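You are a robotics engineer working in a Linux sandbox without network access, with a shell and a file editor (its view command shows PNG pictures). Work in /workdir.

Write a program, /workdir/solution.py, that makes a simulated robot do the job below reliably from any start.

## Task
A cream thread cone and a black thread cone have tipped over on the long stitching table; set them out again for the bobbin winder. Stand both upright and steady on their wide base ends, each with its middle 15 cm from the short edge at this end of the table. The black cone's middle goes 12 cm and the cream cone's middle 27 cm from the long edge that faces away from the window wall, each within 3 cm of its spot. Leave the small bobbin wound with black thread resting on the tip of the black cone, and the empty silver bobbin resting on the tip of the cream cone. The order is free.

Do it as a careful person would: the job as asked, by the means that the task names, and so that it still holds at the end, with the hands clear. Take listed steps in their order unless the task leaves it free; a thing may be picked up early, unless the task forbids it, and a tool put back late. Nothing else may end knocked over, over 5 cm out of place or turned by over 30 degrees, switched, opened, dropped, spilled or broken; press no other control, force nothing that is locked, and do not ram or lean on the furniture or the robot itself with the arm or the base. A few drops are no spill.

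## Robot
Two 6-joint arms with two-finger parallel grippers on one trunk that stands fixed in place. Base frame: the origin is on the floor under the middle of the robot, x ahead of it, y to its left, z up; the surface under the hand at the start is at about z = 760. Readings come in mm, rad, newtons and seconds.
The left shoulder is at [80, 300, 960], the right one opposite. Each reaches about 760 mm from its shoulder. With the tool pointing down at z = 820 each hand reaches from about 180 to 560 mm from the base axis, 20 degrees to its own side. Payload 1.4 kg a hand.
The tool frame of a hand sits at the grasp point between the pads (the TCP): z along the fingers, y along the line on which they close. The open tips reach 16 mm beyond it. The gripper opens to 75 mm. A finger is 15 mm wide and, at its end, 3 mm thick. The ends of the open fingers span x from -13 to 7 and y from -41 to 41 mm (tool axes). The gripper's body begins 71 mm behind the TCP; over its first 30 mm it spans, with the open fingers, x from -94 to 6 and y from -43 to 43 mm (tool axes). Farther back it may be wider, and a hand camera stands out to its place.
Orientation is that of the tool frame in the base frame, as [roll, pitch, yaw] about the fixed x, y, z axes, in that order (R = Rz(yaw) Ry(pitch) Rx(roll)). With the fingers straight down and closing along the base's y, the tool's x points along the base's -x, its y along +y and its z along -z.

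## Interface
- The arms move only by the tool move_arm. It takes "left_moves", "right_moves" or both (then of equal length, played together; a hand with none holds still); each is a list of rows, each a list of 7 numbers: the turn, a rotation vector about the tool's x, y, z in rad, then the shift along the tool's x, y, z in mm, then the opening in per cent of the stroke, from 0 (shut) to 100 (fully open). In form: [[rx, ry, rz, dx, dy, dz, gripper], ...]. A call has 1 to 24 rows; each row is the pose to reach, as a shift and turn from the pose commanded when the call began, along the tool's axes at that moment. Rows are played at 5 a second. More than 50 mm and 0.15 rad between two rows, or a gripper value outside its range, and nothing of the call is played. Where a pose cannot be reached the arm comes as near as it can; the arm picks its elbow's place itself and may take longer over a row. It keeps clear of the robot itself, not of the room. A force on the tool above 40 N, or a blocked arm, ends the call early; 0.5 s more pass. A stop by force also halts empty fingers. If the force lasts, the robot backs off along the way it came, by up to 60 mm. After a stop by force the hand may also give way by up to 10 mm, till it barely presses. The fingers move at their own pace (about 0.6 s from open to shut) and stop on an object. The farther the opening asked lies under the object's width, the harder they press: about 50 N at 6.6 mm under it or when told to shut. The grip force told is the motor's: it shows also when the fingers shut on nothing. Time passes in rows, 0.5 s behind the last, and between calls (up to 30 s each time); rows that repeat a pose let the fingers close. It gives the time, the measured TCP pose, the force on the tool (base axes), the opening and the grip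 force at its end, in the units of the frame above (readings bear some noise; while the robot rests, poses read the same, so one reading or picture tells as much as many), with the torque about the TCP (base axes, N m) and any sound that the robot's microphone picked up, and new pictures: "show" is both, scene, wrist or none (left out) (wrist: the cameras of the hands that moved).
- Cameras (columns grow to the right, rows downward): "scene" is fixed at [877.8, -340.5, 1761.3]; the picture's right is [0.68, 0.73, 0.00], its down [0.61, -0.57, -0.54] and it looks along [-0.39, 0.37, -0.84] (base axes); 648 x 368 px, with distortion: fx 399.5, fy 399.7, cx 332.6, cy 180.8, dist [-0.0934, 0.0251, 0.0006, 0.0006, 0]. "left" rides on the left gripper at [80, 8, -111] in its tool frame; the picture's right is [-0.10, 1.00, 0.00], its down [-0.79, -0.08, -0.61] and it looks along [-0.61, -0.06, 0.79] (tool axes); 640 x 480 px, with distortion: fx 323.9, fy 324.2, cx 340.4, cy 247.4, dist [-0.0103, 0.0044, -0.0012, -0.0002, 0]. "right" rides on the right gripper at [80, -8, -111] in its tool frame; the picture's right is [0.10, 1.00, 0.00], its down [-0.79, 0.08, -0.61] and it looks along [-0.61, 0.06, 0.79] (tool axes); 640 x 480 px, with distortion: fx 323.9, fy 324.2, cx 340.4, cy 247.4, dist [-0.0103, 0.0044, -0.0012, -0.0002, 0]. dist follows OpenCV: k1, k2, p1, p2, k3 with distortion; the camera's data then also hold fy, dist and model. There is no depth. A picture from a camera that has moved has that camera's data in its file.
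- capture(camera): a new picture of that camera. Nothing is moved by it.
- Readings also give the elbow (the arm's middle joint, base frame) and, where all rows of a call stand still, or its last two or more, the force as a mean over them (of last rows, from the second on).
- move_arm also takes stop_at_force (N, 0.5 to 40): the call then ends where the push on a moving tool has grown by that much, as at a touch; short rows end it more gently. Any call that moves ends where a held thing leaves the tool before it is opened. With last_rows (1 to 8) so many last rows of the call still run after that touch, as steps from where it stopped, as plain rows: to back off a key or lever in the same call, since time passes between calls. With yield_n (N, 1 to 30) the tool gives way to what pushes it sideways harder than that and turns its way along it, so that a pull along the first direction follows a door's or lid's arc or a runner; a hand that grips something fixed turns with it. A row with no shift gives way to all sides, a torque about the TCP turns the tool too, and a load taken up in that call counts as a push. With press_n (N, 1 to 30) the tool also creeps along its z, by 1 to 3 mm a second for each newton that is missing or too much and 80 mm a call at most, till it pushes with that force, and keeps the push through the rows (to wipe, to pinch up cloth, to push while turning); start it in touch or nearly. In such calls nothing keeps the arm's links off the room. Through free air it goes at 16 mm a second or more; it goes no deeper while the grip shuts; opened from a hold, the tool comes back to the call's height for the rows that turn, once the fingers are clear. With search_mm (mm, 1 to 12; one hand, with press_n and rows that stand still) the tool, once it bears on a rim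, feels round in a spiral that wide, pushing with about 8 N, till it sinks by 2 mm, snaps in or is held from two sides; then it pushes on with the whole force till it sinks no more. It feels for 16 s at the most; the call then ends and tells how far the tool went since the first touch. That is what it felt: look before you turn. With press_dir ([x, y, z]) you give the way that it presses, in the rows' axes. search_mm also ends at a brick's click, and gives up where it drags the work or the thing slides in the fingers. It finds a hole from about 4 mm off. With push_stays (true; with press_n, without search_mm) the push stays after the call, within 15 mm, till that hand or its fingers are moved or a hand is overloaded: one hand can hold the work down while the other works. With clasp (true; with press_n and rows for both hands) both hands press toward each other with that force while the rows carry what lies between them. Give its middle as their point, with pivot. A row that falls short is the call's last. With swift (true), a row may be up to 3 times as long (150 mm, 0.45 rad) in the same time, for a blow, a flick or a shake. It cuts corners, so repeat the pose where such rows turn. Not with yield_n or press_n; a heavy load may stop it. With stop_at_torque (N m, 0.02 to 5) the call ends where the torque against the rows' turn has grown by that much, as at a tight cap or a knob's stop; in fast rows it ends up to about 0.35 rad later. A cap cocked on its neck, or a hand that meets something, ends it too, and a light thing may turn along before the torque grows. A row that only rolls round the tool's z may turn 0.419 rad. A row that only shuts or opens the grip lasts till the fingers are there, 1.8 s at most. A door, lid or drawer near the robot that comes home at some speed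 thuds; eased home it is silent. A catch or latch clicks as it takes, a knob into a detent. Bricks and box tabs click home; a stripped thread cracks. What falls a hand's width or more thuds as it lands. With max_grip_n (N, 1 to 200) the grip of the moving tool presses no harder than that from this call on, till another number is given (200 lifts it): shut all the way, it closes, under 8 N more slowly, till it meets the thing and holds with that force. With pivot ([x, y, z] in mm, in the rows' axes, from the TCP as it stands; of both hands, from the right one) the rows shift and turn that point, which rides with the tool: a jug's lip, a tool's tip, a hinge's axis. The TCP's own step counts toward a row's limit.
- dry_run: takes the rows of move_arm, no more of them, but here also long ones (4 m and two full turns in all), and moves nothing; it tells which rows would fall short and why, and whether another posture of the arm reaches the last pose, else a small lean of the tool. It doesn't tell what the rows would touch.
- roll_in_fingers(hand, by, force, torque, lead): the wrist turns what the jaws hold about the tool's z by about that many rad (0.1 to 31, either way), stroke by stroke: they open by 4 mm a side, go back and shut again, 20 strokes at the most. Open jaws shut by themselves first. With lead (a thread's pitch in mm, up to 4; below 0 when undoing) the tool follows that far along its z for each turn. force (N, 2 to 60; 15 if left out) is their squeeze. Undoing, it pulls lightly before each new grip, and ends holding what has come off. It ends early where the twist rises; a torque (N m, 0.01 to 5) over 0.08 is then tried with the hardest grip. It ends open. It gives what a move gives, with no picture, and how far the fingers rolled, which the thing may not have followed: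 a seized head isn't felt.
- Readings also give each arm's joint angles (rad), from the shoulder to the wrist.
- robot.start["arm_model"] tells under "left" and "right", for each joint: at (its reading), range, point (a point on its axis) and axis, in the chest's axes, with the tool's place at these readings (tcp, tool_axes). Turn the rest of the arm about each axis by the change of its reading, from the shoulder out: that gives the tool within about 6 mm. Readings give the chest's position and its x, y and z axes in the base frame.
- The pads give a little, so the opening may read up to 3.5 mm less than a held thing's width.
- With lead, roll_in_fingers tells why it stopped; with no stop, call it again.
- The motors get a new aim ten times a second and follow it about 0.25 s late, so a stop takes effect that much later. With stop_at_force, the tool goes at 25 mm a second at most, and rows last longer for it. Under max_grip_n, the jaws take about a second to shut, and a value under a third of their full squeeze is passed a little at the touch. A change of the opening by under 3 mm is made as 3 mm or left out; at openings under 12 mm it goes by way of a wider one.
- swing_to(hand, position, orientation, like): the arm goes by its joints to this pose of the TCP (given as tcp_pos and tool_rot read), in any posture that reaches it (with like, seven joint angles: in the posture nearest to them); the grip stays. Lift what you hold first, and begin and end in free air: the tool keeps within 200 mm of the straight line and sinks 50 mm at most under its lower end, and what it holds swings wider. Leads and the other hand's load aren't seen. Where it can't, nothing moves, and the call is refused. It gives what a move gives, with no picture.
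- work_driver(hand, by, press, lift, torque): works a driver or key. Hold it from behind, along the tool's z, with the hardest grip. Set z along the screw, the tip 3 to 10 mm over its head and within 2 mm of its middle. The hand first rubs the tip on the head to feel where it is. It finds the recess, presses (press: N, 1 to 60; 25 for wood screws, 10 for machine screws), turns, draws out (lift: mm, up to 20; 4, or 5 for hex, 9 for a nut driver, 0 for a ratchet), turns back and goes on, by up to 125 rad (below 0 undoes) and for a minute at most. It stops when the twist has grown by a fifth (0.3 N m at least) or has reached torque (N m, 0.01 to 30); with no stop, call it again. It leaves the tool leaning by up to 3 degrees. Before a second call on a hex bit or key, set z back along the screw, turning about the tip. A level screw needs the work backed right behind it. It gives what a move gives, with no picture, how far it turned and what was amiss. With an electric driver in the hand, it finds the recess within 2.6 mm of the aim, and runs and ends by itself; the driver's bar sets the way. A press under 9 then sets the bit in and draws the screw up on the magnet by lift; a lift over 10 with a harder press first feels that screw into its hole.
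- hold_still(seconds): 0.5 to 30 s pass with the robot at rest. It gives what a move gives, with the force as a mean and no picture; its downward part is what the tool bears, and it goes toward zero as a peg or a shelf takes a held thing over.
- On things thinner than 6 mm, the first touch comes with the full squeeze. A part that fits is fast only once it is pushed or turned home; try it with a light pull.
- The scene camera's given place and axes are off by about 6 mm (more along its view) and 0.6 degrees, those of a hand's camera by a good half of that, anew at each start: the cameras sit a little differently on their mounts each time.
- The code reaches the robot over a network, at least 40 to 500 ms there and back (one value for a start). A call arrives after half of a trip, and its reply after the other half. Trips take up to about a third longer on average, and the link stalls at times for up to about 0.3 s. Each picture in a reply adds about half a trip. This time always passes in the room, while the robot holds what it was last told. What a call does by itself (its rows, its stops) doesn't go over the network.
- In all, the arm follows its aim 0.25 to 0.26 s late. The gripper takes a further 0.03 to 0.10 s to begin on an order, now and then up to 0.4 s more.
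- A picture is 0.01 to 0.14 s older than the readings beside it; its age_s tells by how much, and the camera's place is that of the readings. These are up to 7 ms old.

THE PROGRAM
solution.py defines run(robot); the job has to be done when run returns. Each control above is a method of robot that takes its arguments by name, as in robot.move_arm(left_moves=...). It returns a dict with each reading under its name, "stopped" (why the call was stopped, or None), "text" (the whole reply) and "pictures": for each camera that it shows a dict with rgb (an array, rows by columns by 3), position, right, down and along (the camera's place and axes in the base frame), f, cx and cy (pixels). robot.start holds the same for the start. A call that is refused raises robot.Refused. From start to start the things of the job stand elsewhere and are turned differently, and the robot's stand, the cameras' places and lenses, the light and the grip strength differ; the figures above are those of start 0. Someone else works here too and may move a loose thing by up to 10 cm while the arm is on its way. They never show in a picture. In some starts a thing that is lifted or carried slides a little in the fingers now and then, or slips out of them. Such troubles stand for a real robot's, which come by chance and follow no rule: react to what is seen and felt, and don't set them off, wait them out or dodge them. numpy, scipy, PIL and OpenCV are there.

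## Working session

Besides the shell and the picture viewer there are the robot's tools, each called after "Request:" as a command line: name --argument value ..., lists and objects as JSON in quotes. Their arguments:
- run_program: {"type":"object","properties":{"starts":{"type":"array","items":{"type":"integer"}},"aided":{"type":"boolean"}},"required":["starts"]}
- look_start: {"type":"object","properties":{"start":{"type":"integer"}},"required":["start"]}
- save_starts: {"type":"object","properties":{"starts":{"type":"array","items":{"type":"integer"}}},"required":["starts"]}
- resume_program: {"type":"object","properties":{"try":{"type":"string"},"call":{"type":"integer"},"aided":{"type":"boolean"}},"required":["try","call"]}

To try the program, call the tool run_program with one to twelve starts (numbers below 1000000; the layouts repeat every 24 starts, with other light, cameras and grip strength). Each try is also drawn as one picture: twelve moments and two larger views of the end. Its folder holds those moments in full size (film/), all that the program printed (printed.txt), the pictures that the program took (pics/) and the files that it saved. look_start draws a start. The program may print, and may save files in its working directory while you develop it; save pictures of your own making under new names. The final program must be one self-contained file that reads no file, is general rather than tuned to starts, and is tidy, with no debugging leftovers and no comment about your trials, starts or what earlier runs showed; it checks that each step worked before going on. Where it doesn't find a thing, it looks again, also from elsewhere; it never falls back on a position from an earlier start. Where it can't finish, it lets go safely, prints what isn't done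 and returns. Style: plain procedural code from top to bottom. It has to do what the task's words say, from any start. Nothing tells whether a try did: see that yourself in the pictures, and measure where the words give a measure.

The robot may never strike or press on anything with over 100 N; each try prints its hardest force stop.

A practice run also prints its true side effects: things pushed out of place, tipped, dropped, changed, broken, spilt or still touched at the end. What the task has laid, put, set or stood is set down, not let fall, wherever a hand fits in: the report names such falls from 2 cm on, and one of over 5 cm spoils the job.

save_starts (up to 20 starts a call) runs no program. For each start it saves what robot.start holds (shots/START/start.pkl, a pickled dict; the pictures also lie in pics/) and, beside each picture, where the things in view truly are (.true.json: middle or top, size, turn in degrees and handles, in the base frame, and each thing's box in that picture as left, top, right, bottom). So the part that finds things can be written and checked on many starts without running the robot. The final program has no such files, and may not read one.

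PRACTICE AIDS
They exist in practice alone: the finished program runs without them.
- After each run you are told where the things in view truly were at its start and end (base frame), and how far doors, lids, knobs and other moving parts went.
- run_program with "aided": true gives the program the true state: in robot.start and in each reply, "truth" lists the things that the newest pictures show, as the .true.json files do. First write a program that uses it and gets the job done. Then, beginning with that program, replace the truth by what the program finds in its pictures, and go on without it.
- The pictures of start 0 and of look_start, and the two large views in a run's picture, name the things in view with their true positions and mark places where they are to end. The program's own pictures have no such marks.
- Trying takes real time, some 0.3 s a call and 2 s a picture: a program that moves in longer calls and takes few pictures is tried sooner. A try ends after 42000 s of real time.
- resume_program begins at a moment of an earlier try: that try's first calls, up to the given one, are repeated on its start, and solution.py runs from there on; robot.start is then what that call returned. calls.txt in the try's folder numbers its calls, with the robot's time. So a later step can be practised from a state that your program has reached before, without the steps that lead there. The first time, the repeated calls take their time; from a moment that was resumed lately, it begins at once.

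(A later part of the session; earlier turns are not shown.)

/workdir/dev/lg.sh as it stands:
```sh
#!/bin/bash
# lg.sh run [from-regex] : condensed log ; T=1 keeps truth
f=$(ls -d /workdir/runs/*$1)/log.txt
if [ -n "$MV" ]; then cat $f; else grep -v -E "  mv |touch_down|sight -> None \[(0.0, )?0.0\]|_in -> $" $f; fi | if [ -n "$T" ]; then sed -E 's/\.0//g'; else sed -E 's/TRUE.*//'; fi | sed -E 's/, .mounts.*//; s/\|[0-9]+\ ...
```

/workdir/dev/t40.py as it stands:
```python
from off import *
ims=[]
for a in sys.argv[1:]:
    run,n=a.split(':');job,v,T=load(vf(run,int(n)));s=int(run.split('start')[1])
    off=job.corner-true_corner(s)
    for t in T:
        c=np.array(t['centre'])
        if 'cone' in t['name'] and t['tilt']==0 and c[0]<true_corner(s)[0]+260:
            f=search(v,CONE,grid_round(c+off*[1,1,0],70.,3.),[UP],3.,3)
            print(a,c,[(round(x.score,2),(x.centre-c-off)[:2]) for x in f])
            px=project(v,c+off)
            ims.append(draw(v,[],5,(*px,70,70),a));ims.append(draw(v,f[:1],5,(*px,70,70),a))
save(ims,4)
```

```bash
cd /workdir/dev; T=1 W=230 ./lg.sh 018_start125 | grep -E "scene|align|table_in|check_spot|PRINT|let_go|attend_to|plan_grasp|carry|check_cone|put_aside" | cut -c1-230
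```

```text
[6]   LOOK 0 scene find_table [] TRUE thread [633, -50, 787] 96; thread [629, 69, 787] 96; empty  [672, -270, 766] 0; bobbin [398, -40, 765] 0
[6] table_in -> (([262.3, 154.6, 760. ]), (0.7537417088620958))
[28] attend_to === black
[28] plan_grasp -> empty ['aside'] right cost -2.33 [391.2 -55.  757.7] head 12 lean 15 op 48 room 41
[37] plan_grasp -> empty ['aside'] right cost -2.46 [396.5 -54.7 762.7] head 12 lean 15 op 48 room 41
[64] put_aside === right
[68] carry -> aside [ 466.7 -273.2  780.3] head 4 lean 15
[74] let_go === right
[78] plan_grasp -> black ['spot'] left cost -3.13 [613.8  62.4 774.8] head -3 lean 45 op 75 room 13
[87] plan_grasp -> black ['spot'] left cost -3.57 [610.3  67.1 790.9] head 0 lean 45 op 75 room 29
[114] carry -> spot [415.3  41.3 839.5] head 56 lean 49
[118]   LOOK 17 scene align_with_scene [] TRUE thread [633, -50, 787] 96; thread [409, 36, 823] 1; empty  [672, -270, 766] 0; bobbin [470, -272, 765] 0
[118] align_with_scene -> (False, 'shift', ([0., 0., 0.]), 'corner', ([262.3, 154.6, 760. ]), {'black': ([-0.1,  0.3])})
[118] let_go === left
[125] check_cone === black left
[125]   LOOK 18 left check_cone [7] TRUE thread [633, -50, 787] 96; thread [407, 36, 822] 0; empty  [672, -270, 766] 0; bobbin [470, -272, 765] 0
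[125] check_spot === black 17
[130]   LOOK 19 scene align_with_scene [] TRUE thread [633, -50, 787] 96; thread [407, 36, 822] 0; empty  [672, -270, 766] 0; bobbin [470, -272, 765] 0
[130] align_with_scene -> (True, 'shift', ([-18.4, -10.1,   0. ]), 'corner', ([243.9, 144.5, 760. ]), {'black': ([10.8,  8.4])})
[130] attend_to === cream
[130] plan_grasp -> cream ['spot'] right cost -3.42 [617.3 -52.1 789.5] head -0 lean 45 op 75 room 28
[136] plan_grasp -> cream ['spot'] right cost -3.40 [610.3 -60.3 777.1] head -1 lean 45 op 75 room 15
[162] carry -> spot [ 399.4 -127.5  839.7] head -57 lean 47
[167]   LOOK 26 scene align_with_scene [] TRUE thread [390, -124, 825] 6; thread [407, 36, 822] 0; empty  [672, -270, 766] 0; bobbin [470, -272, 765] 0
[167] align_with_scene -> (False, 'shift', ([-18.4, -10.1,   0. ]), 'corner', ([243.9, 144.5, 760. ]), {'cream': ([-1. , -1.5])})
[167] let_go === right
[172] check_cone === cream right
[172]   LOOK 27 right check_cone [4] TRUE thread [397, -123, 822] 0; thread [407, 36, 822] 0; empty  [672, -270, 766] 0; bobbin [470, -272, 765] 0
[172] check_spot === cream 17
[177]   LOOK 28 scene align_with_scene [] TRUE thread [397, -123, 822] 0; thread [407, 36, 822] 0; empty  [672, -270, 766] 0; bobbin [470, -272, 765] 0
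[177] align_with_scene -> (True, 'shift', ([-12.3, -32. ,   0. ]), 'corner', ([250. , 122.5, 760. ]), {'cream': ([-9.1, 17.9])})
[177] PRINT Setback: the cream cone stands 20 mm off its spot.
[177] attend_to === cream
[177] plan_grasp -> cream ['spot', 'aside'] right cost -0.84 [ 396.6 -127.   848.8] head 48 lean 15 op 75 room 41
[182] plan_grasp -> cream ['spot', 'aside'] right cost -0.95 [ 390.2 -135.8  839.6] head 48 lean 15 op 75 room 41
[206] carry -> spot [ 396.3 -144.7  843.6] head -0 lean 19
[211]   LOOK 35 scene align_with_scene [] TRUE thread [398, -140, 823] 1; thread [407, 36, 822] 0; empty  [672, -270, 766] 0; bobbin [470, -272, 765] 0
[211] align_with_scene -> (False, 'shift', ([-12.3, -32. ,   0. ]), 'corner', ([250. , 122.5, 760. ]), {'cream': ([-3.1, -2.4])})
[211] let_go === right
[217] check_cone === cream right
[217]   LOOK 36 right check_cone [10] TRUE thread [398, -140, 822] 0; thread [407, 36, 822] 0; empty  [672, -270, 766] 0; bobbin [470, -272, 765] 0
[217] check_spot === cream 17
[221]   LOOK 37 scene align_with_scene [] TRUE thread [398, -140, 822] 0; thread [407, 36, 822] 0; empty  [672, -270, 766] 0; bobbin [470, -272, 765] 0
[221] align_with_scene -> (True, 'shift', ([-17.3, -37.8,   0. ]), 'corner', ([244.9, 116.8, 760. ]), {'cream': ([-6.6,  1.4])})
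[221] attend_to === wound
[221] plan_grasp -> wound ['tip', 'aside'] right cost -2.11 [ 469.8 -273.8  768. ] head 12 lean 23 op 48 room 41
[226] plan_grasp -> wound ['tip', 'aside'] right cost -2.45 [ 462.  -272.4  760.7] head 12 lean 15 op 48 room 41
[258] carry -> tip [399.7  36.6 914.1] head 4 lean 18
[277] let_go === right
[282] attend_to === empty
[282] plan_grasp -> empty ['tip', 'aside'] right cost -21 [ 647.6 -282.4  758.3] head 12 lean 30 op 48 room 32
[288] plan_grasp -> empty ['tip', 'aside'] right cost -29 [ 653.6 -275.4  764. ] head 12 lean 30 op 48 room 38
[314] carry -> tip [ 384.1 -148.5  901.9] head 4 lean 36
[314] PRINT Setback: the cream cone is not where it was.
[314] put_aside === right
[319] carry -> aside [ 443.7 -310.8  778.8] head 4 lean 36
[325] let_go === right
[332] attend_to === cream
[439] plan_grasp -> cream ['spot', 'aside'] right cost -0.64 [ 388.5 -156.2  841.8] head -24 lean 15 op 75 room 41
[449] plan_grasp -> cream ['spot', 'aside'] right cost -0.87 [ 396.7 -150.9  835.5] head -24 lean 15 op 75 room 41
[471] carry -> spot [ 393.5 -152.   841.5] head -0 lean 17
[477]   LOOK 78 scene align_with_scene [] TRUE thread [393, -147, 823] 1; thread [407, 36, 822] 0; empty  [457, -311, 766] 0; bobbin [410, 36, 890] 0
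[477] align_with_scene -> (False, 'shift', ([-17.3, -37.8,   0. ]), 'corner', ([244.9, 116.8, 760. ]), {'cream': ([-4. , -1.5])})
[477] let_go === right
[483] check_cone === cream right
[483]   LOOK 79 right check_cone [4] TRUE thread [393, -146, 822] 0; thread [407, 36, 822] 0; empty  [457, -311, 766] 0; bobbin [410, 36, 890] 0
[483] check_spot === cream 17
[487]   LOOK 80 scene align_with_scene [] TRUE thread [393, -146, 822] 0; thread [407, 36, 822] 0; empty  [457, -311, 766] 0; bobbin [410, 36, 890] 0
[487] align_with_scene -> (True, 'shift', ([-18.4, -36.5,   0. ]), 'corner', ([243.9, 118. , 760. ]), {'cream': ([-11.8,  -4.8])})
[487] attend_to === empty
[487] plan_grasp -> empty ['tip', 'aside'] right cost -2.20 [ 437.3 -319.2  775.2] head 24 lean 15 op 48 room 27
[491] plan_grasp -> empty ['tip', 'aside'] right cost -2.31 [ 439.3 -314.6  775.6] head 24 lean 15 op 48 room 31
[521] carry -> tip [ 381.6 -153.3  903.1] head -0 lean 20
[536] let_go === right
[555] check_spot === black 26
[560]   LOOK 96 scene align_with_scene [] TRUE thread [393, -146, 822] 0; thread [407, 36, 822] 0; empty  [395, -146, 891] 0; bobbin [410, 36, 890] 0
[560] align_with_scene -> (True, 'shift', ([-20.8, -26.6,   0. ]), 'corner', ([241.5, 128. , 760. ]), {'black': ([11. ,  8.7])})
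[560] check_spot === cream 26
[560]   LOOK 97 scene align_with_scene [] TRUE thread [393, -146, 822] 0; thread [407, 36, 822] 0; empty  [395, -146, 891] 0; bobbin [410, 36, 890] 0
[560] align_with_scene -> (True, 'shift', ([-32.6, -21.8,   0. ]), 'corner', ([229.7, 132.7, 760. ]), {'cream': ([ -1.1, -26.6])})
[560] PRINT Setback: the cream cone stands 27 mm off its spot.
[560] attend_to === cream
[560] plan_grasp -> cream ['spot', 'aside'] right cost -0.57 [ 383.4 -161.8  841.7] head 12 lean 15 op 75 room 14
[565] plan_grasp -> cream ['spot', 'aside'] right cost -0.71 [ 386.2 -157.4  843.6] head 12 lean 15 op 75 room 15
[585] carry -> None
[585] put_aside === right
[589] carry -> aside [ 480.  -293.9  841.8] head 4 lean 15
[594] let_go === right
[599] attend_to === cream
[599] plan_grasp -> cream ['spot', 'aside'] right cost -0.80 [ 478.1 -294.4  840.7] head 36 lean 15 op 75 room 34
[602] plan_grasp -> cream ['spot', 'aside'] right cost -0.82 [ 467.7 -299.6  843.1] head 24 lean 15 op 75 room 35
[621] carry -> None
[621] put_aside === right
[625] carry -> aside [ 481.3 -293.8  842.9] head 0 lean 15
[630] let_go === right
[635] attend_to === cream
[635] plan_grasp -> cream ['spot', 'aside'] right cost -0.88 [ 477.9 -295.2  841.6] head -24 lean 15 op 75 room 38
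[638] plan_grasp -> cream ['spot', 'aside'] right cost -0.88 [ 471.6 -294.4  836.8] head -24 lean 15 op 75 room 39
[658] carry -> None
[658] put_aside === right
[662] carry -> aside [ 482.4 -293.8  842.8] head -0 lean 16
[667] let_go === right
[672] attend_to === cream
[672] plan_grasp -> cream ['spot', 'aside'] right cost -0.93 [ 479.5 -293.   841.5] head 12 lean 15 op 75 room 39
[674] plan_grasp -> cream ['spot', 'aside'] right cost -0.97 [ 470.3 -297.4  841. ] head 12 lean 15 op 75 room 37
[694] carry -> None
[694] put_aside === right
[698] carry -> aside [ 476.9 -293.4  844.7] head -4 lean 15
[703] let_go === right
[708] attend_to === cream
[708] plan_grasp -> cream ['spot', 'aside'] right cost -0.76 [ 474.6 -295.   839.2] head 36 lean 15 op 75 room 32
[711] plan_grasp -> cream ['spot', 'aside'] right cost -0.83 [ 462.4 -297.8  841. ] head 24 lean 15 op 75 room 36
[732] carry -> None
[732] put_aside === right
[735] carry -> aside [ 476.1 -294.   861.4] head 0 lean 16
[741] let_go === right
[751] check_spot === black 26
[756]   LOOK 129 scene align_with_scene [] TRUE thread [478, -292, 822] 0; thread [407, 36, 822] 0; empty  [478, -294, 891] 0; bobbin [410, 36, 890] 0
[756] align_with_scene -> (True, 'shift', ([-20.5, -26.8,   0. ]), 'corner', ([241.8, 127.7, 760. ]), {'black': ([10.9,  8.6])})
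[756] PRINT Not done: the cream cone is not in its place.
```

```bash
cd /workdir/dev; export OMP_NUM_THREADS=1 OPENBLAS_NUM_THREADS=1; python3 t40.py 018_start125:28 018_start125:37 018_start125:97 018_start120:{$(./lg.sh 018_start120 | grep scene | grep LOOK | awk '{print $3}' | tail -4 | head -3 | paste -sd,)} 2>&1 | tail -12;  T=1 W=230 ./lg.sh 018_start120 | grep -E "scene|align|table_in|check_spot|PRINT S.*cone"
```

```text
018_start125:28 [ 397. -123.  822.] [(np.float64(0.38), array([-2.4, 22.5])), (np.float64(0.33), array([8.6, 1.6])), (np.float64(0.18), array([-12.5,  67.9]))]
018_start125:28 [407.  36. 822.] [(np.float64(0.53), array([5.6, 4.5])), (np.float64(0.53), array([5.8, 4.3])), (np.float64(0.25), array([-5.1, 19.9]))]
018_start125:37 [ 398. -140.  822.] [(np.float64(0.34), array([-0.9, 23.1])), (np.float64(0.33), array([7.6, 6.4])), (np.float64(0.34), array([-1.3, 23.7]))]
018_start125:37 [407.  36. 822.] [(np.float64(0.53), array([5.6, 4.4])), (np.float64(0.53), array([5.8, 4.2])), (np.float64(0.26), array([-5.4, 20.1]))]
018_start125:97 [ 393. -146.  822.] [(np.float64(0.35), array([-1. , 22.7])), (np.float64(0.32), array([9.6, 1.3])), (np.float64(0.22), array([-10.6,  44.1]))]
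018_start125:97 [407.  36. 822.] [(np.float64(0.47), array([7.3, 2.3])), (np.float64(0.47), array([6.6, 3.2])), (np.float64(0.47), array([6.5, 3.3]))]
Traceback (most recent call last):
  File "/workdir/dev/t40.py", line 4, in <module>
    run,n=a.split(':');job,v,T=load(vf(run,int(n)));s=int(run.split('start')[1])
                                           ~~~^^^
ValueError: invalid literal for int() with base 10: '{104,106,108}'
[6]   LOOK 0 scene find_table [] TRUE thread [633, -50, 787] 96; thread [634, 65, 787] 96; empty  [517, -350, 766] 0; bobbin [395, -58, 765] 0
[6] table_in -> (([257. , 150.1, 760. ]), (0.2898971359842195))
[161]   LOOK 23 scene align_with_scene [] TRUE thread [410, -123, 823] 2; thread [565, 89, 822] 0; empty  [517, -350, 766] 0; bobbin [460, -232, 765] 0
[161] align_with_scene -> (True, 'shift', ([-1.5, -1.6,  0. ]), 'corner', ([255.5, 148.5, 760. ]), {'cream': ([ 4. , -0.4])})
[166] check_spot === cream 17
[171]   LOOK 25 scene align_with_scene [] TRUE thread [413, -124, 822] 0; thread [565, 89, 822] 0; empty  [517, -350, 766] 0; bobbin [460, -232, 765] 0
[171] align_with_scene -> (True, 'shift', ([-5.8, -2.9,  0. ]), 'corner', ([251.2, 147.2, 760. ]), {'cream': ([ 7.9, -0.9])})
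[176] PRINT Setback: the black cone is not where it was.
[212]   LOOK 34 scene align_with_scene [] TRUE thread [413, -124, 822] 0; thread [397, 38, 824] 3; empty  [517, -350, 766] 0; bobbin [460, -232, 765] 0
[212] align_with_scene -> (False, 'shift', ([-5.8, -2.9,  0. ]), 'corner', ([251.2, 147.2, 760. ]), {'black': ([-4.5,  3.4])})
[218] check_spot === black 17
[222]   LOOK 36 scene align_with_scene [] TRUE thread [413, -124, 822] 0; thread [394, 41, 822] 0; empty  [517, -350, 766] 0; bobbin [460, -232, 765] 0
[222] align_with_scene -> (True, 'shift', ([ -2.9, -12.3,   0. ]), 'corner', ([254.1, 137.8, 760. ]), {'black': ([-11.2,  13.3])})
[222] PRINT Setback: the black cone stands 17 mm off its spot.
[252]   LOOK 43 scene align_with_scene [] TRUE thread [413, -124, 822] 0; thread [403, 28, 824] 2; empty  [517, -350, 766] 0; bobbin [460, -232, 765] 0
[252] align_with_scene -> (False, 'shift', ([ -2.9, -12.3,   0. ]), 'corner', ([254.1, 137.8, 760. ]), {'black': ([-1.9,  3.1])})
[257] check_spot === black 17
[262]   LOOK 45 scene align_with_scene [] TRUE thread [413, -124, 822] 0; thread [400, 28, 822] 0; empty  [517, -350, 766] 0; bobbin [460, -232, 765] 0
[262] align_with_scene -> (True, 'shift', ([ -2.4, -10.7,   0. ]), 'corner', ([254.6, 139.4, 760. ]), {'black': ([-4.5,  0.5])})
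[488] check_spot === black 26
[494]   LOOK 94 scene align_with_scene [] TRUE thread [362, -67, 822] 0; thread [400, 28, 822] 0; empty  [517, -350, 766] 0; bobbin [403, 27, 890] 0
[494] align_with_scene -> (True, 'shift', ([ -4.5, -25.1,   0. ]), 'corner', ([252.5, 125. , 760. ]), {'black': ([-3.8,  0.3])})
[494] check_spot === cream 26
[494]   LOOK 95 scene align_with_scene [] TRUE thread [362, -67, 822] 0; thread [400, 28, 822] 0; empty  [517, -350, 766] 0; bobbin [403, 27, 890] 0
[494] align_with_scene -> (True, 'shift', ([ 39.8, -68.5,   0. ]), 'corner', ([296.8,  81.6, 760. ]), {'cream': ([-41.8,  56.3])})
[494] PRINT Setback: the cream cone stands 70 mm off its spot.
[527]   LOOK 102 scene align_with_scene [] TRUE thread [447, -183, 824] 4; thread [400, 28, 822] 0; empty  [517, -350, 766] 0; bobbin [403, 27, 890] 0
[527] align_with_scene -> (True, 'shift', ([ -6.5, -12.5,   0. ]), 'corner', ([250.5, 137.6, 760. ]), {'cream': ([ 43.3, -57.9])})
[537]   LOOK 104 scene align_with_scene [] TRUE thread [398, -125, 825] 4; thread [400, 28, 822] 0; empty  [517, -350, 766] 0; bobbin [403, 27, 890] 0
[537] align_with_scene -> (False, 'shift', ([ -6.5, -12.5,   0. ]), 'corner', ([250.5, 137.6, 760. ]), {'cream': ([-4.7, -3. ])})
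[542] check_spot === cream 17
[546]   LOOK 106 scene align_with_scene [] TRUE thread [399, -121, 822] 0; thread [400, 28, 822] 0; empty  [517, -350, 766] 0; bobbin [403, 27, 890] 0
[546] align_with_scene -> (True, 'shift', ([ -9.9, -21.4,   0. ]), 'corner', ([247.1, 128.7, 760. ]), {'cream': ([-4.4,  2.7])})
[552] check_spot === black 26
[557]   LOOK 108 scene align_with_scene [] TRUE thread [399, -121, 822] 0; thread [400, 28, 822] 0; empty  [517, -350, 766] 0; bobbin [403, 27, 890] 0
[557] align_with_scene -> (True, 'shift', ([ -0.8, -24. ,   0. ]), 'corner', ([256.2, 126.1, 760. ]), {'black': ([-3.8,  0.5])})
[557] check_spot === cream 26
[557]   LOOK 109 scene align_with_scene [] TRUE thread [399, -121, 822] 0; thread [400, 28, 822] 0; empty  [517, -350, 766] 0; bobbin [403, 27, 890] 0
[557] align_with_scene -> (True, 'shift', ([ -9.5, -21.2,   0. ]), 'corner', ([247.5, 128.9, 760. ]), {'cream': ([-4.8,  2.5])})
```

```bash
cd /workdir; ls dev; wc -l dev/p*.py; cat dev/build.sh; ls | head -50
```

```text
base0.py
build.sh
conefits.pkl
dbg.py
e1.py
e2.py
e3.py
e4.py
ed.py
errs.pkl
kin0.py
lg.sh
mont.py
names0.pkl
names1.pkl
nn0.pkl
nn1.pkl
off.py
old1
p0_head.py
p1_motion.py
p2_vision.py
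p3_find.py
p4_job.py
show.py
sv.py
t1.py
t10.py
t11.py
t2.py
t20.py
t21.py
t22.py
t23.py
t24.py
t25.py
t26.py
t27.py
t28.py
t29.py
t3.py
t30.py
t31.py
t32.py
t33.py
t34.py
t35.py
t36.py
t37.py
t38.py
t39.py
t4.py
t40.py
t41.py
t42.py
t43.py
t44.py
t45.py
t46.py
t47.py
t48.py
t49.py
t5.py
t6.py
t7.py
t8.py
t9.py
v0.py
x1.py
x2.py
   64 dev/p0_head.py
  369 dev/p1_motion.py
  312 dev/p2_vision.py
  270 dev/p3_find.py
  456 dev/p4_job.py
 1471 total
#!/bin/bash
cd /workdir/dev
if [ "$1" = final ]; then cat p0_head.py p1_motion.py p2_vision.py p3_find.py p4_job.py > ../solution.py
else cat p0_head.py p1_motion.py p2_vision.py p3_find.py p4_job.py dbg.py > ../solution.py; fi
python3 -m py_compile ../solution.py && wc -l ../solution.py; rm -rf ../__pycache__
dev
pics
runs
shots
solution.py
start0
```

```bash
cd /workdir/dev; cat p0_head.py p1_motion.py
```

```text
"""Stand two tipped thread cones on their spots and rest a bobbin on the tip of each.

Lengths are in mm and angles in rad, in the robot's base frame unless said otherwise.
"""
from itertools import product
from types import SimpleNamespace

import cv2
import numpy as np
from scipy import ndimage
from scipy.spatial.distance import cdist
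from scipy.spatial.transform import Rotation

UP = np.array([0.0, 0.0, 1.0])
TABLE_Z = 760.0
TABLE_WIDTH = 600.0

# Places on the table: distance from the short edge, distance from the long edge away from the window.
SPOTS = {"black": (150.0, 120.0), "cream": (150.0, 270.0)}
RAIL_POST = (100.0, 557.0)
RAIL_HEIGHT = 450.0
CONE_OF = {"wound": "black", "empty": "cream"}
TITLES = {"black": "black cone", "cream": "cream cone", "wound": "wound bobbin", "empty": "empty bobbin"}

# Outlines of the round things: (height above the middle, radius), from the foot to the top.
CONE = np.array([(-62.5, 32.7), (-57.5, 32.2), (45.5, 22.2), (51.5, 10.8), (62.5, 10.8)])
CROWNED_CONE = np.vstack([CONE, (62.5, 12.1), (74.0, 12.1)])
SOME_BOBBIN = np.array([(-5.75, 12.1), (5.75, 12.1)])
BOBBINS = {
    "wound": np.array([(-5.5, 11.5), (5.5, 11.5)]),
    "empty": np.array([(-6.0, 12.9), (-4.8, 12.9), (-4.8, 4.0), (4.8, 4.0), (4.8, 12.9), (6.0, 12.9)]),
}
LYING_TILT = np.radians(96.0)
LYING_HEIGHT = 27.0
BOBBIN_IN_TOOL = np.array([1.0, 0.0, 11.0])
BETWEEN_BOBBINS = 23.9  # held, the wound bobbin reads narrower than this and the empty one wider

# The least share of an outline that has to lie on a picture's edges: for a find, where a thing is expected,
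# for a bobbin on a tip, and for a cone in the scene camera's picture, in a hand or standing free.
FIRST_MATCH = 0.44
NEXT_MATCH = 0.36
TIP_MATCH = 0.47
HELD_MATCH = 0.3
FREE_MATCH = 0.2

LOOKING_SIDES = (0.2, 0.8, -0.5)  # headings; the window's glare is least in the first
WIDE_LOOKS = (110.0, 280.0, 420.0)  # distances from the short edge
MOST_ATTEMPTS = 8

SIDE = {"left": 1.0, "right": -1.0}
OTHER_HAND = {"left": "right", "right": "left"}
STROKE = 75.0
JOINT_LOW = np.array([-1.6, -0.9, 0.42, -1.48, -1.3, -1.98])
JOINT_HIGH = np.array([1.6, 2.0, 2.85, 1.48, 1.3, 1.98])
LOOSE_ELBOW = 0.8  # stretched beyond this, the arm sways
JOINT_FRICTION = np.array([0.004, 0.011, 0.009, 0.005, 0.007, 0.005])

# A round thing has a shape, a centre and an axis; one that was fitted to a picture also has a score and a merit.
Thing = SimpleNamespace


class Setback(Exception):
    """A step did not work; the robot has to look again before it goes on."""


# ---------------------------------------------------------------- geometry of the arms

def unit(v):
    return v / np.maximum(np.linalg.norm(v, axis=-1, keepdims=True), 1e-9)


def level_distance(a, b):
    return np.linalg.norm((a - b)[..., :2], axis=-1)


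def turn(axis, angle):
    """The rotation about the x, y or z axis."""
    i, j = {"x": (1, 2), "y": (2, 0), "z": (0, 1)}[axis]
    matrix = np.eye(3)
    matrix[i, i] = matrix[j, j] = np.cos(angle)
    matrix[j, i] = np.sin(angle)
    matrix[i, j] = -matrix[j, i]
    return matrix


def tool_axes(heading, lean):
    """Fingers down, their tips leaning towards the heading; the jaws close along a level line."""
    return turn("z", heading) @ turn("y", np.pi - lean)


def heading_of(axes):
    return np.arctan2(-axes[0, 1], axes[1, 1])


def arm_foot(hand):
    return np.array([60.0, 300.0 * SIDE[hand], 960.0])


def bearing(hand, place):
    return np.arctan2(place[1] - arm_foot(hand)[1], place[0] - arm_foot(hand)[0])


def arm_points(hand, q):
    """Shoulder, elbow, end of the forearm, wrist motor and TCP, and the tool's axes, at these joint angles."""
    swing = turn("z", q[0])
    pitch = swing @ turn("y", q[1] + q[2] + q[3])
    axes = pitch @ turn("x", q[4]) @ turn("z", q[5])
    shoulder = arm_foot(hand) + swing @ [20.0, 0.0, 0.0]
    elbow = shoulder + swing @ turn("y", q[1]) @ [0.0, 0.0, 264.0]
    forearm = elbow + swing @ turn("y", q[1] + q[2]) @ [-60.0, 0.0, 245.0]
    wrist = forearm + pitch @ [0.0, 0.0, 74.0]
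    return shoulder, elbow, forearm, wrist + pitch @ [-55.0, 0.0, 0.0], wrist + axes @ [44.0, 0.0, 166.3], axes


def pose_at(hand, q):
    return arm_points(hand, q)[-2:]


def joints_for(hand, place, axes):
    """Joint angles for a pose of the tool; a pose that is too far gives the stretched arm."""
    wrist = place - axes @ [44.0, 0.0, 166.3] - arm_foot(hand)
    swing = np.arctan2(wrist[1], wrist[0])
    rest = turn("z", -swing) @ axes
    pitch = np.arctan2(rest[0, 2], rest[2, 2]) % (2 * np.pi)
    out = np.hypot(wrist[0], wrist[1]) - 20.0 - 74.0 * np.sin(pitch)
    up = wrist[2] - 74.0 * np.cos(pitch)
    upper, fore = 264.0, np.hypot(60.0, 245.0)
    bend = np.arccos(np.clip((out ** 2 + up ** 2 - upper ** 2 - fore ** 2) / (2 * upper * fore), -1, 1))
    shoulder = np.arctan2(out, up) - np.arctan2(fore * np.sin(bend), upper + fore * np.cos(bend))
    elbow = bend + np.arctan2(60.0, 245.0)
    return np.array([swing, shoulder, elbow, pitch - shoulder - elbow,
                     -np.arcsin(np.clip(rest[1, 2], -1, 1)), np.arctan2(rest[1, 0], rest[1, 1])])


def in_range(q, spare=0.0):
    return bool(np.all(q >= JOINT_LOW + spare) and np.all(q <= JOINT_HIGH - spare))


def drawn_in(hand, place, axes, elbow):
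    """This place, or one a little nearer to the arm's foot where the elbow would be stretched beyond this angle."""
    inward = unit((arm_foot(hand) - place + axes @ [44.0, 0.0, 166.3]) * [1, 1, 0])
    for shift in np.arange(15.0):
        if joints_for(hand, place + shift * inward, axes)[2] >= elbow:
            break
    return place + shift * inward


# ---------------------------------------------------------------- clearance; every body is a set of balls (x, y, z, r)

FINGER_BALLS = np.array([(4, 1.5, 13, 3), (-6, 1.5, 13, 3), (1, 3, -4, 6), (-14, 3, -4, 6), (-4, 8, -27, 11),
                         (-28, 8, -29, 11), (-9, 14, -54, 16), (-44, 14, -58, 16), (-78, 14, -64, 16)])
HAND_BALLS = np.array([(-20, 22, -86, 27), (-20, -22, -86, 27), (-68, 22, -86, 27), (-68, -22, -86, 27),
                       (-44, 0, -125, 34), (-44, 0, -166, 36), (10, 0, -111, 12), (45, 0, -111, 14),
                       (84, 0, -114, 23)])
CROSSBAR_BALLS = np.array([(122, y, 830, 55) for y in range(-420, 421, 35)])


def balls(centres, radius):
    centres = np.atleast_2d(centres)
    return np.column_stack([centres, np.broadcast_to(radius, len(centres))])


def thing_balls(thing):
    if thing.shape is CONE:
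        return balls(thing.centre + np.outer([-50, -25, 5, 32, 53], thing.axis), [34, 30, 27, 24, 13])
    return balls(thing.centre - 6.0 * thing.axis, 14.0)


def hand_balls(place, axes, opening):
    finger = FINGER_BALLS + [0, opening / 2, 0, 0]
    parts = np.vstack([finger, finger * [1, -1, 1, 1], HAND_BALLS])
    return balls(place + parts[:, :3] @ axes.T, parts[:, 3])


def arm_balls(hand, q, opening):
    shoulder, elbow, forearm, motor, place, axes = arm_points(hand, q)
    links = np.vstack([np.linspace(shoulder, elbow, 6), np.linspace(elbow, forearm, 8)[1:], motor])
    return np.vstack([hand_balls(place, axes, opening), balls(links, 42.0)])


def gap(some, others):
    if len(others) == 0:
        return np.inf
    return (cdist(some[:, :3], others[:, :3]) - some[:, 3:] - others[:, 3]).min()


def placed(thing, place, axes):
    """A thing given in the tool's frame, as it lies in the base frame."""
    return Thing(shape=thing.shape, centre=place + axes @ thing.centre, axis=axes @ thing.axis)


def in_tool(thing, place, axes):
    return placed(thing, -axes.T @ place, axes.T)


def lowest(thing):
    slope = np.hypot(thing.axis[0], thing.axis[1])
    return thing.centre[2] + np.min(thing.shape[:, 0] * thing.axis[2] - thing.shape[:, 1] * slope)


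def on_table(job, along, across, height=0.0):
    return job.corner + np.stack(np.broadcast_arrays(along, across, height), -1) @ job.table_axes


def table_margin(job, places):
    """How far inside the table's edges these places lie."""
    along, across, _ = np.moveaxis((places - job.corner) @ job.table_axes.T, -1, 0)
    return np.minimum(along, np.minimum(across, TABLE_WIDTH - across))


def spot(job, name):
    """Where the middle of this cone is to stand."""
    return on_table(job, *SPOTS[name], CONE[-1, 0])


def stands(thing):
    return thing.axis[2] > 0.9


def seat_on(cone):
    """Where the middle of a bobbin is when it rests on this cone's tip."""
    return cone.centre + (CONE[-1, 0] + 5.8) * cone.axis


def obstacles(job, hand, but=()):
    """All that this arm has to keep off: the trunk, the other arm at its rest, the clutter and the job's things."""
    other = OTHER_HAND[hand]
    return np.vstack([CROSSBAR_BALLS, arm_balls(other, joints_for(other, *rest_pose(job, other)), STROKE),
                      *job.clutter.values(),
                      *(thing_balls(thing) for name, thing in job.things.items() if name not in but)])


def clearance(job, hand, q, opening, around, load=None):
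    """The least distance of the arm and its load from the table, the rail, its own upper arm and the balls around."""
    body = arm_balls(hand, q, opening)
    fingers = 2 * len(FINGER_BALLS)
    gripper, links = np.split(body, [fingers + len(HAND_BALLS)])
    if load is not None:
        gripper = np.vstack([gripper, thing_balls(placed(load, *pose_at(hand, q)))])
    return min(np.min(body[fingers:, 2] - body[fingers:, 3]) - TABLE_Z, gap(np.vstack([gripper, links]), around),
               gap(gripper, job.rail), gap(links, job.rail) - 22.0, gap(gripper, links[:6]) - 15.0)


def room_at(job, hand, places, axes, opening, around, load=None):
    """The least clearance with the tool at these places; -inf where the arm does not reach."""
    postures = [joints_for(hand, place, axes) for place in places]
    if not all(in_range(q, 0.04) for q in postures):
        return -np.inf
    return min(clearance(job, hand, q, opening, around, load) for q in postures)


def effort(job, hand, place, axes):
    """A cost for going to a pose from the present one, and for stretching the arm."""
    q = joints_for(hand, place, axes)
    return 0.3 * np.abs(q - joints_for(hand, *job.aim[hand])).max() + 5.0 * max(LOOSE_ELBOW - q[2], 0.0)


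# ---------------------------------------------------------------- moving

def read_pose(job, hand):
    return (np.array(job.reply[hand + "_tcp_pos"]),
            Rotation.from_euler("xyz", job.reply[hand + "_tool_rot"]).as_matrix())


def take_new_aim(job, hand):
    """After a call that ended early the commanded pose is unknown: command the present one afresh."""
    place, axes = read_pose(job, hand)
    job.aim[hand] = (place, axes)
    try:
        job.reply = job.robot.swing_to(hand=hand, position=place.tolist(), orientation=job.reply[hand + "_tool_rot"],
                                       like=job.reply[hand + "_joint angles"])
    except job.robot.Refused:
        job.reply = job.robot.hold_still(seconds=0.5)


def eased(rows):
    """These rows and three more, so that the soft arm starts and stops gently."""
    count = len(rows) + 3
    speeds = np.minimum(np.minimum(np.arange(count), np.arange(count)[::-1]) + 1, 4)
    at = np.cumsum(speeds) / speeds.sum() * len(rows)
    return np.column_stack([np.interp(at, np.arange(len(rows) + 1), np.r_[0.0, column]) for column in rows.T])


def follow(job, hand, poses, pace=30.0, **options):
    """Move the tool through these poses, by at most pace mm a row."""
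    steps = [job.aim[hand]]
    for place, axes in poses:
        start, start_axes = steps[-1]
        spin = Rotation.from_matrix(start_axes.T @ axes).as_rotvec()
        count = int(max(np.linalg.norm(place - start) / pace, np.linalg.norm(spin) / 0.13)) + 1
        steps += [(start + (place - start) * share, start_axes @ Rotation.from_rotvec(spin * share).as_matrix())
                  for share in np.arange(1, count + 1) / count]
    for numbers in np.array_split(np.arange(1, len(steps)), (len(steps) + 19) // 21):
        (start, start_axes), part = job.aim[hand], [steps[number] for number in numbers]
        rows = np.array([np.r_[Rotation.from_matrix(start_axes.T @ axes).as_rotvec(), start_axes.T @ (place - start)]
                         for place, axes in part])
        rows = [[*row, 100.0 * job.opening[hand] / STROKE] for row in (eased(rows) if len(rows) > 2 else rows).tolist()]
        job.reply = job.robot.move_arm(**{hand + "_moves": rows}, **options)
        job.aim[hand] = part[-1]
        if job.reply["stopped"] or "out of reach" in job.reply["text"]:
            reason = job.reply["stopped"] or "out of reach"
            take_new_aim(job, hand)
            raise Setback(f"the {hand} arm stopped: {reason}")


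def against_friction(hand, q_from, q_to, lead=JOINT_FRICTION):
    """The command that brings the sticky joints from one posture right up to another."""
    return pose_at(hand, q_to + lead * np.clip((q_to - q_from) / 0.003, -1, 1))


def glide(job, hand, place, axes, pace=12.0, within=None):
    """A straight move; with `within` it is corrected till the reading is that near."""
    place = drawn_in(hand, place, axes, JOINT_LOW[2] + 0.05)
    goal = joints_for(hand, place, axes)
    if not in_range(goal, -0.035):
        raise Setback(f"the {hand} arm does not reach")
    q = joints_for(hand, *read_pose(job, hand))
    follow(job, hand, [against_friction(hand, q, goal)], pace)
    for _ in range(4):
        if within is None or np.linalg.norm(read_pose(job, hand)[0] - place) < within:
            break
        q = joints_for(hand, *read_pose(job, hand))
        strain = (joints_for(hand, *job.aim[hand]) - q) * np.sign(goal - q)
        lead = np.clip(strain, 0.4 * JOINT_FRICTION, 2.0 * JOINT_FRICTION)
        follow(job, hand, [against_friction(hand, q, goal, lead)], pace)


def height_over_table(job, hand, q):
    place, axes = pose_at(hand, q)
    body = hand_balls(place, axes, job.opening[hand])
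    low = np.min(body[:, 2] - body[:, 3])
    if job.load[hand] is not None:
        low = min(low, lowest(placed(job.load[hand], place, axes)))
    return low - TABLE_Z


def route(job, hand, start, goal, around):
    """Postures from start to goal that keep clear, no higher over the table than is needed."""
    def room(q):
        return clearance(job, hand, q, job.opening[hand], around, job.load[hand])

    def at_height(q, height):
        for _ in range(3):
            radius = np.linalg.norm((pose_at(hand, q)[0] - arm_foot(hand))[:2])
            q = q - np.array([0, 1, 0, 0, 0, 0]) * (height - height_over_table(job, hand, q)) / radius
        return q

    def between(a, b):
        length = np.linalg.norm(pose_at(hand, a)[0] - pose_at(hand, b)[0])
        return list(np.linspace(a, b, int(max(length / 24.0, np.abs(a - b).max() / 0.11)) + 2)[1:])

    wanted = min(22.0, room(start) - 2.0, room(goal) - 2.0)
    ends = [height_over_table(job, hand, q) for q in (start, goal)]
    folded = (start + goal) / 2 + [0, -0.4, 0.4, 0, 0, 0]
    tried = []
    for vias in ([start, goal], [start, np.clip(folded, JOINT_LOW, JOINT_HIGH), goal]):
        line = [start] + [q for a, b in zip(vias, vias[1:]) for q in between(a, b)]
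        for level in (0.0, 45.0, 85.0, 120.0, 160.0, 200.0):
            heights = np.maximum(np.linspace(*ends, len(line)), level)
            middle = [at_height(q, height) for q, height in zip(line, heights)]
            path = between(start, middle[0])[:-1] + middle + between(middle[-1], goal)
            least = min(room(q) if in_range(q, -0.05) else -np.inf for q in path)
            if least >= wanted:
                return path
            tried.append((least, path))
    least, path = max(tried, key=lambda entry: entry[0])
    if least < min(wanted, 6.0) - 2.0:
        raise Setback(f"no clear way for the {hand} arm")
    return path


def travel(job, hand, place, axes, but=()):
    """Bring the tool to a pose in free air, round or over what is in the way."""
    goal = joints_for(hand, place, axes)
    if not in_range(goal):
        raise Setback(f"the {hand} arm does not reach")
    start = np.clip(joints_for(hand, *job.aim[hand]), JOINT_LOW - 0.04, JOINT_HIGH + 0.04)
    path = route(job, hand, start, goal, obstacles(job, hand, but))
    last = against_friction(hand, path[max(len(path) - 4, 0)], goal)
    follow(job, hand, [pose_at(hand, q) for q in path[:-1]] + [last], pace=40.0)


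def set_fingers(job, hand, opening, **options):
    job.opening[hand] = opening
    follow(job, hand, [job.aim[hand]] * 2, **options)


def relax(job, hand):
    """Command the pose that the tool has, so that it neither presses nor springs when it lets go."""
    follow(job, hand, [read_pose(job, hand)])


def touch_down(job, hand, place, axes):
    """Lower the tool to a pose and on in small steps, till the soft arm stays behind because it touches."""
    height = np.inf
    for depth in (3.0, 9.0, 15.0, 21.0, 27.0):
        glide(job, hand, place - depth * UP, axes, pace=7.0)
        before, height = height, read_pose(job, hand)[0][2]
        if height > max(before - 2.0, place[2] - depth + 5.0):
            return
    raise Setback("nothing was there to bear on")


def rise(job, hand, height):
    """Go up, as far towards this height as the arm reaches."""
    place, axes = read_pose(job, hand)
    elbow = min(joints_for(hand, place, axes)[2], LOOSE_ELBOW)
    for step in np.arange(height, 0.0, -5.0):
        above = drawn_in(hand, place + step * UP, axes, elbow)
        if in_range(joints_for(hand, above, axes), -0.03):
            break
    glide(job, hand, above, axes)


def rest_pose(job, hand):
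    """Drawn back out of the scene camera's view of the table."""
    return job.rest[hand], tool_axes(bearing(hand, job.rest[hand]), 0.0)


def park(job, hand, shift=np.zeros(3)):
    place, axes = rest_pose(job, hand)
    if np.linalg.norm(job.aim[hand][0] - place - shift) > 20.0:
        travel(job, hand, place + shift, axes)


def park_both(job):
    for hand in SIDE:
        park(job, hand)


def make_way(job, hand):
    """One arm works at a time."""
    park(job, OTHER_HAND[hand])
```

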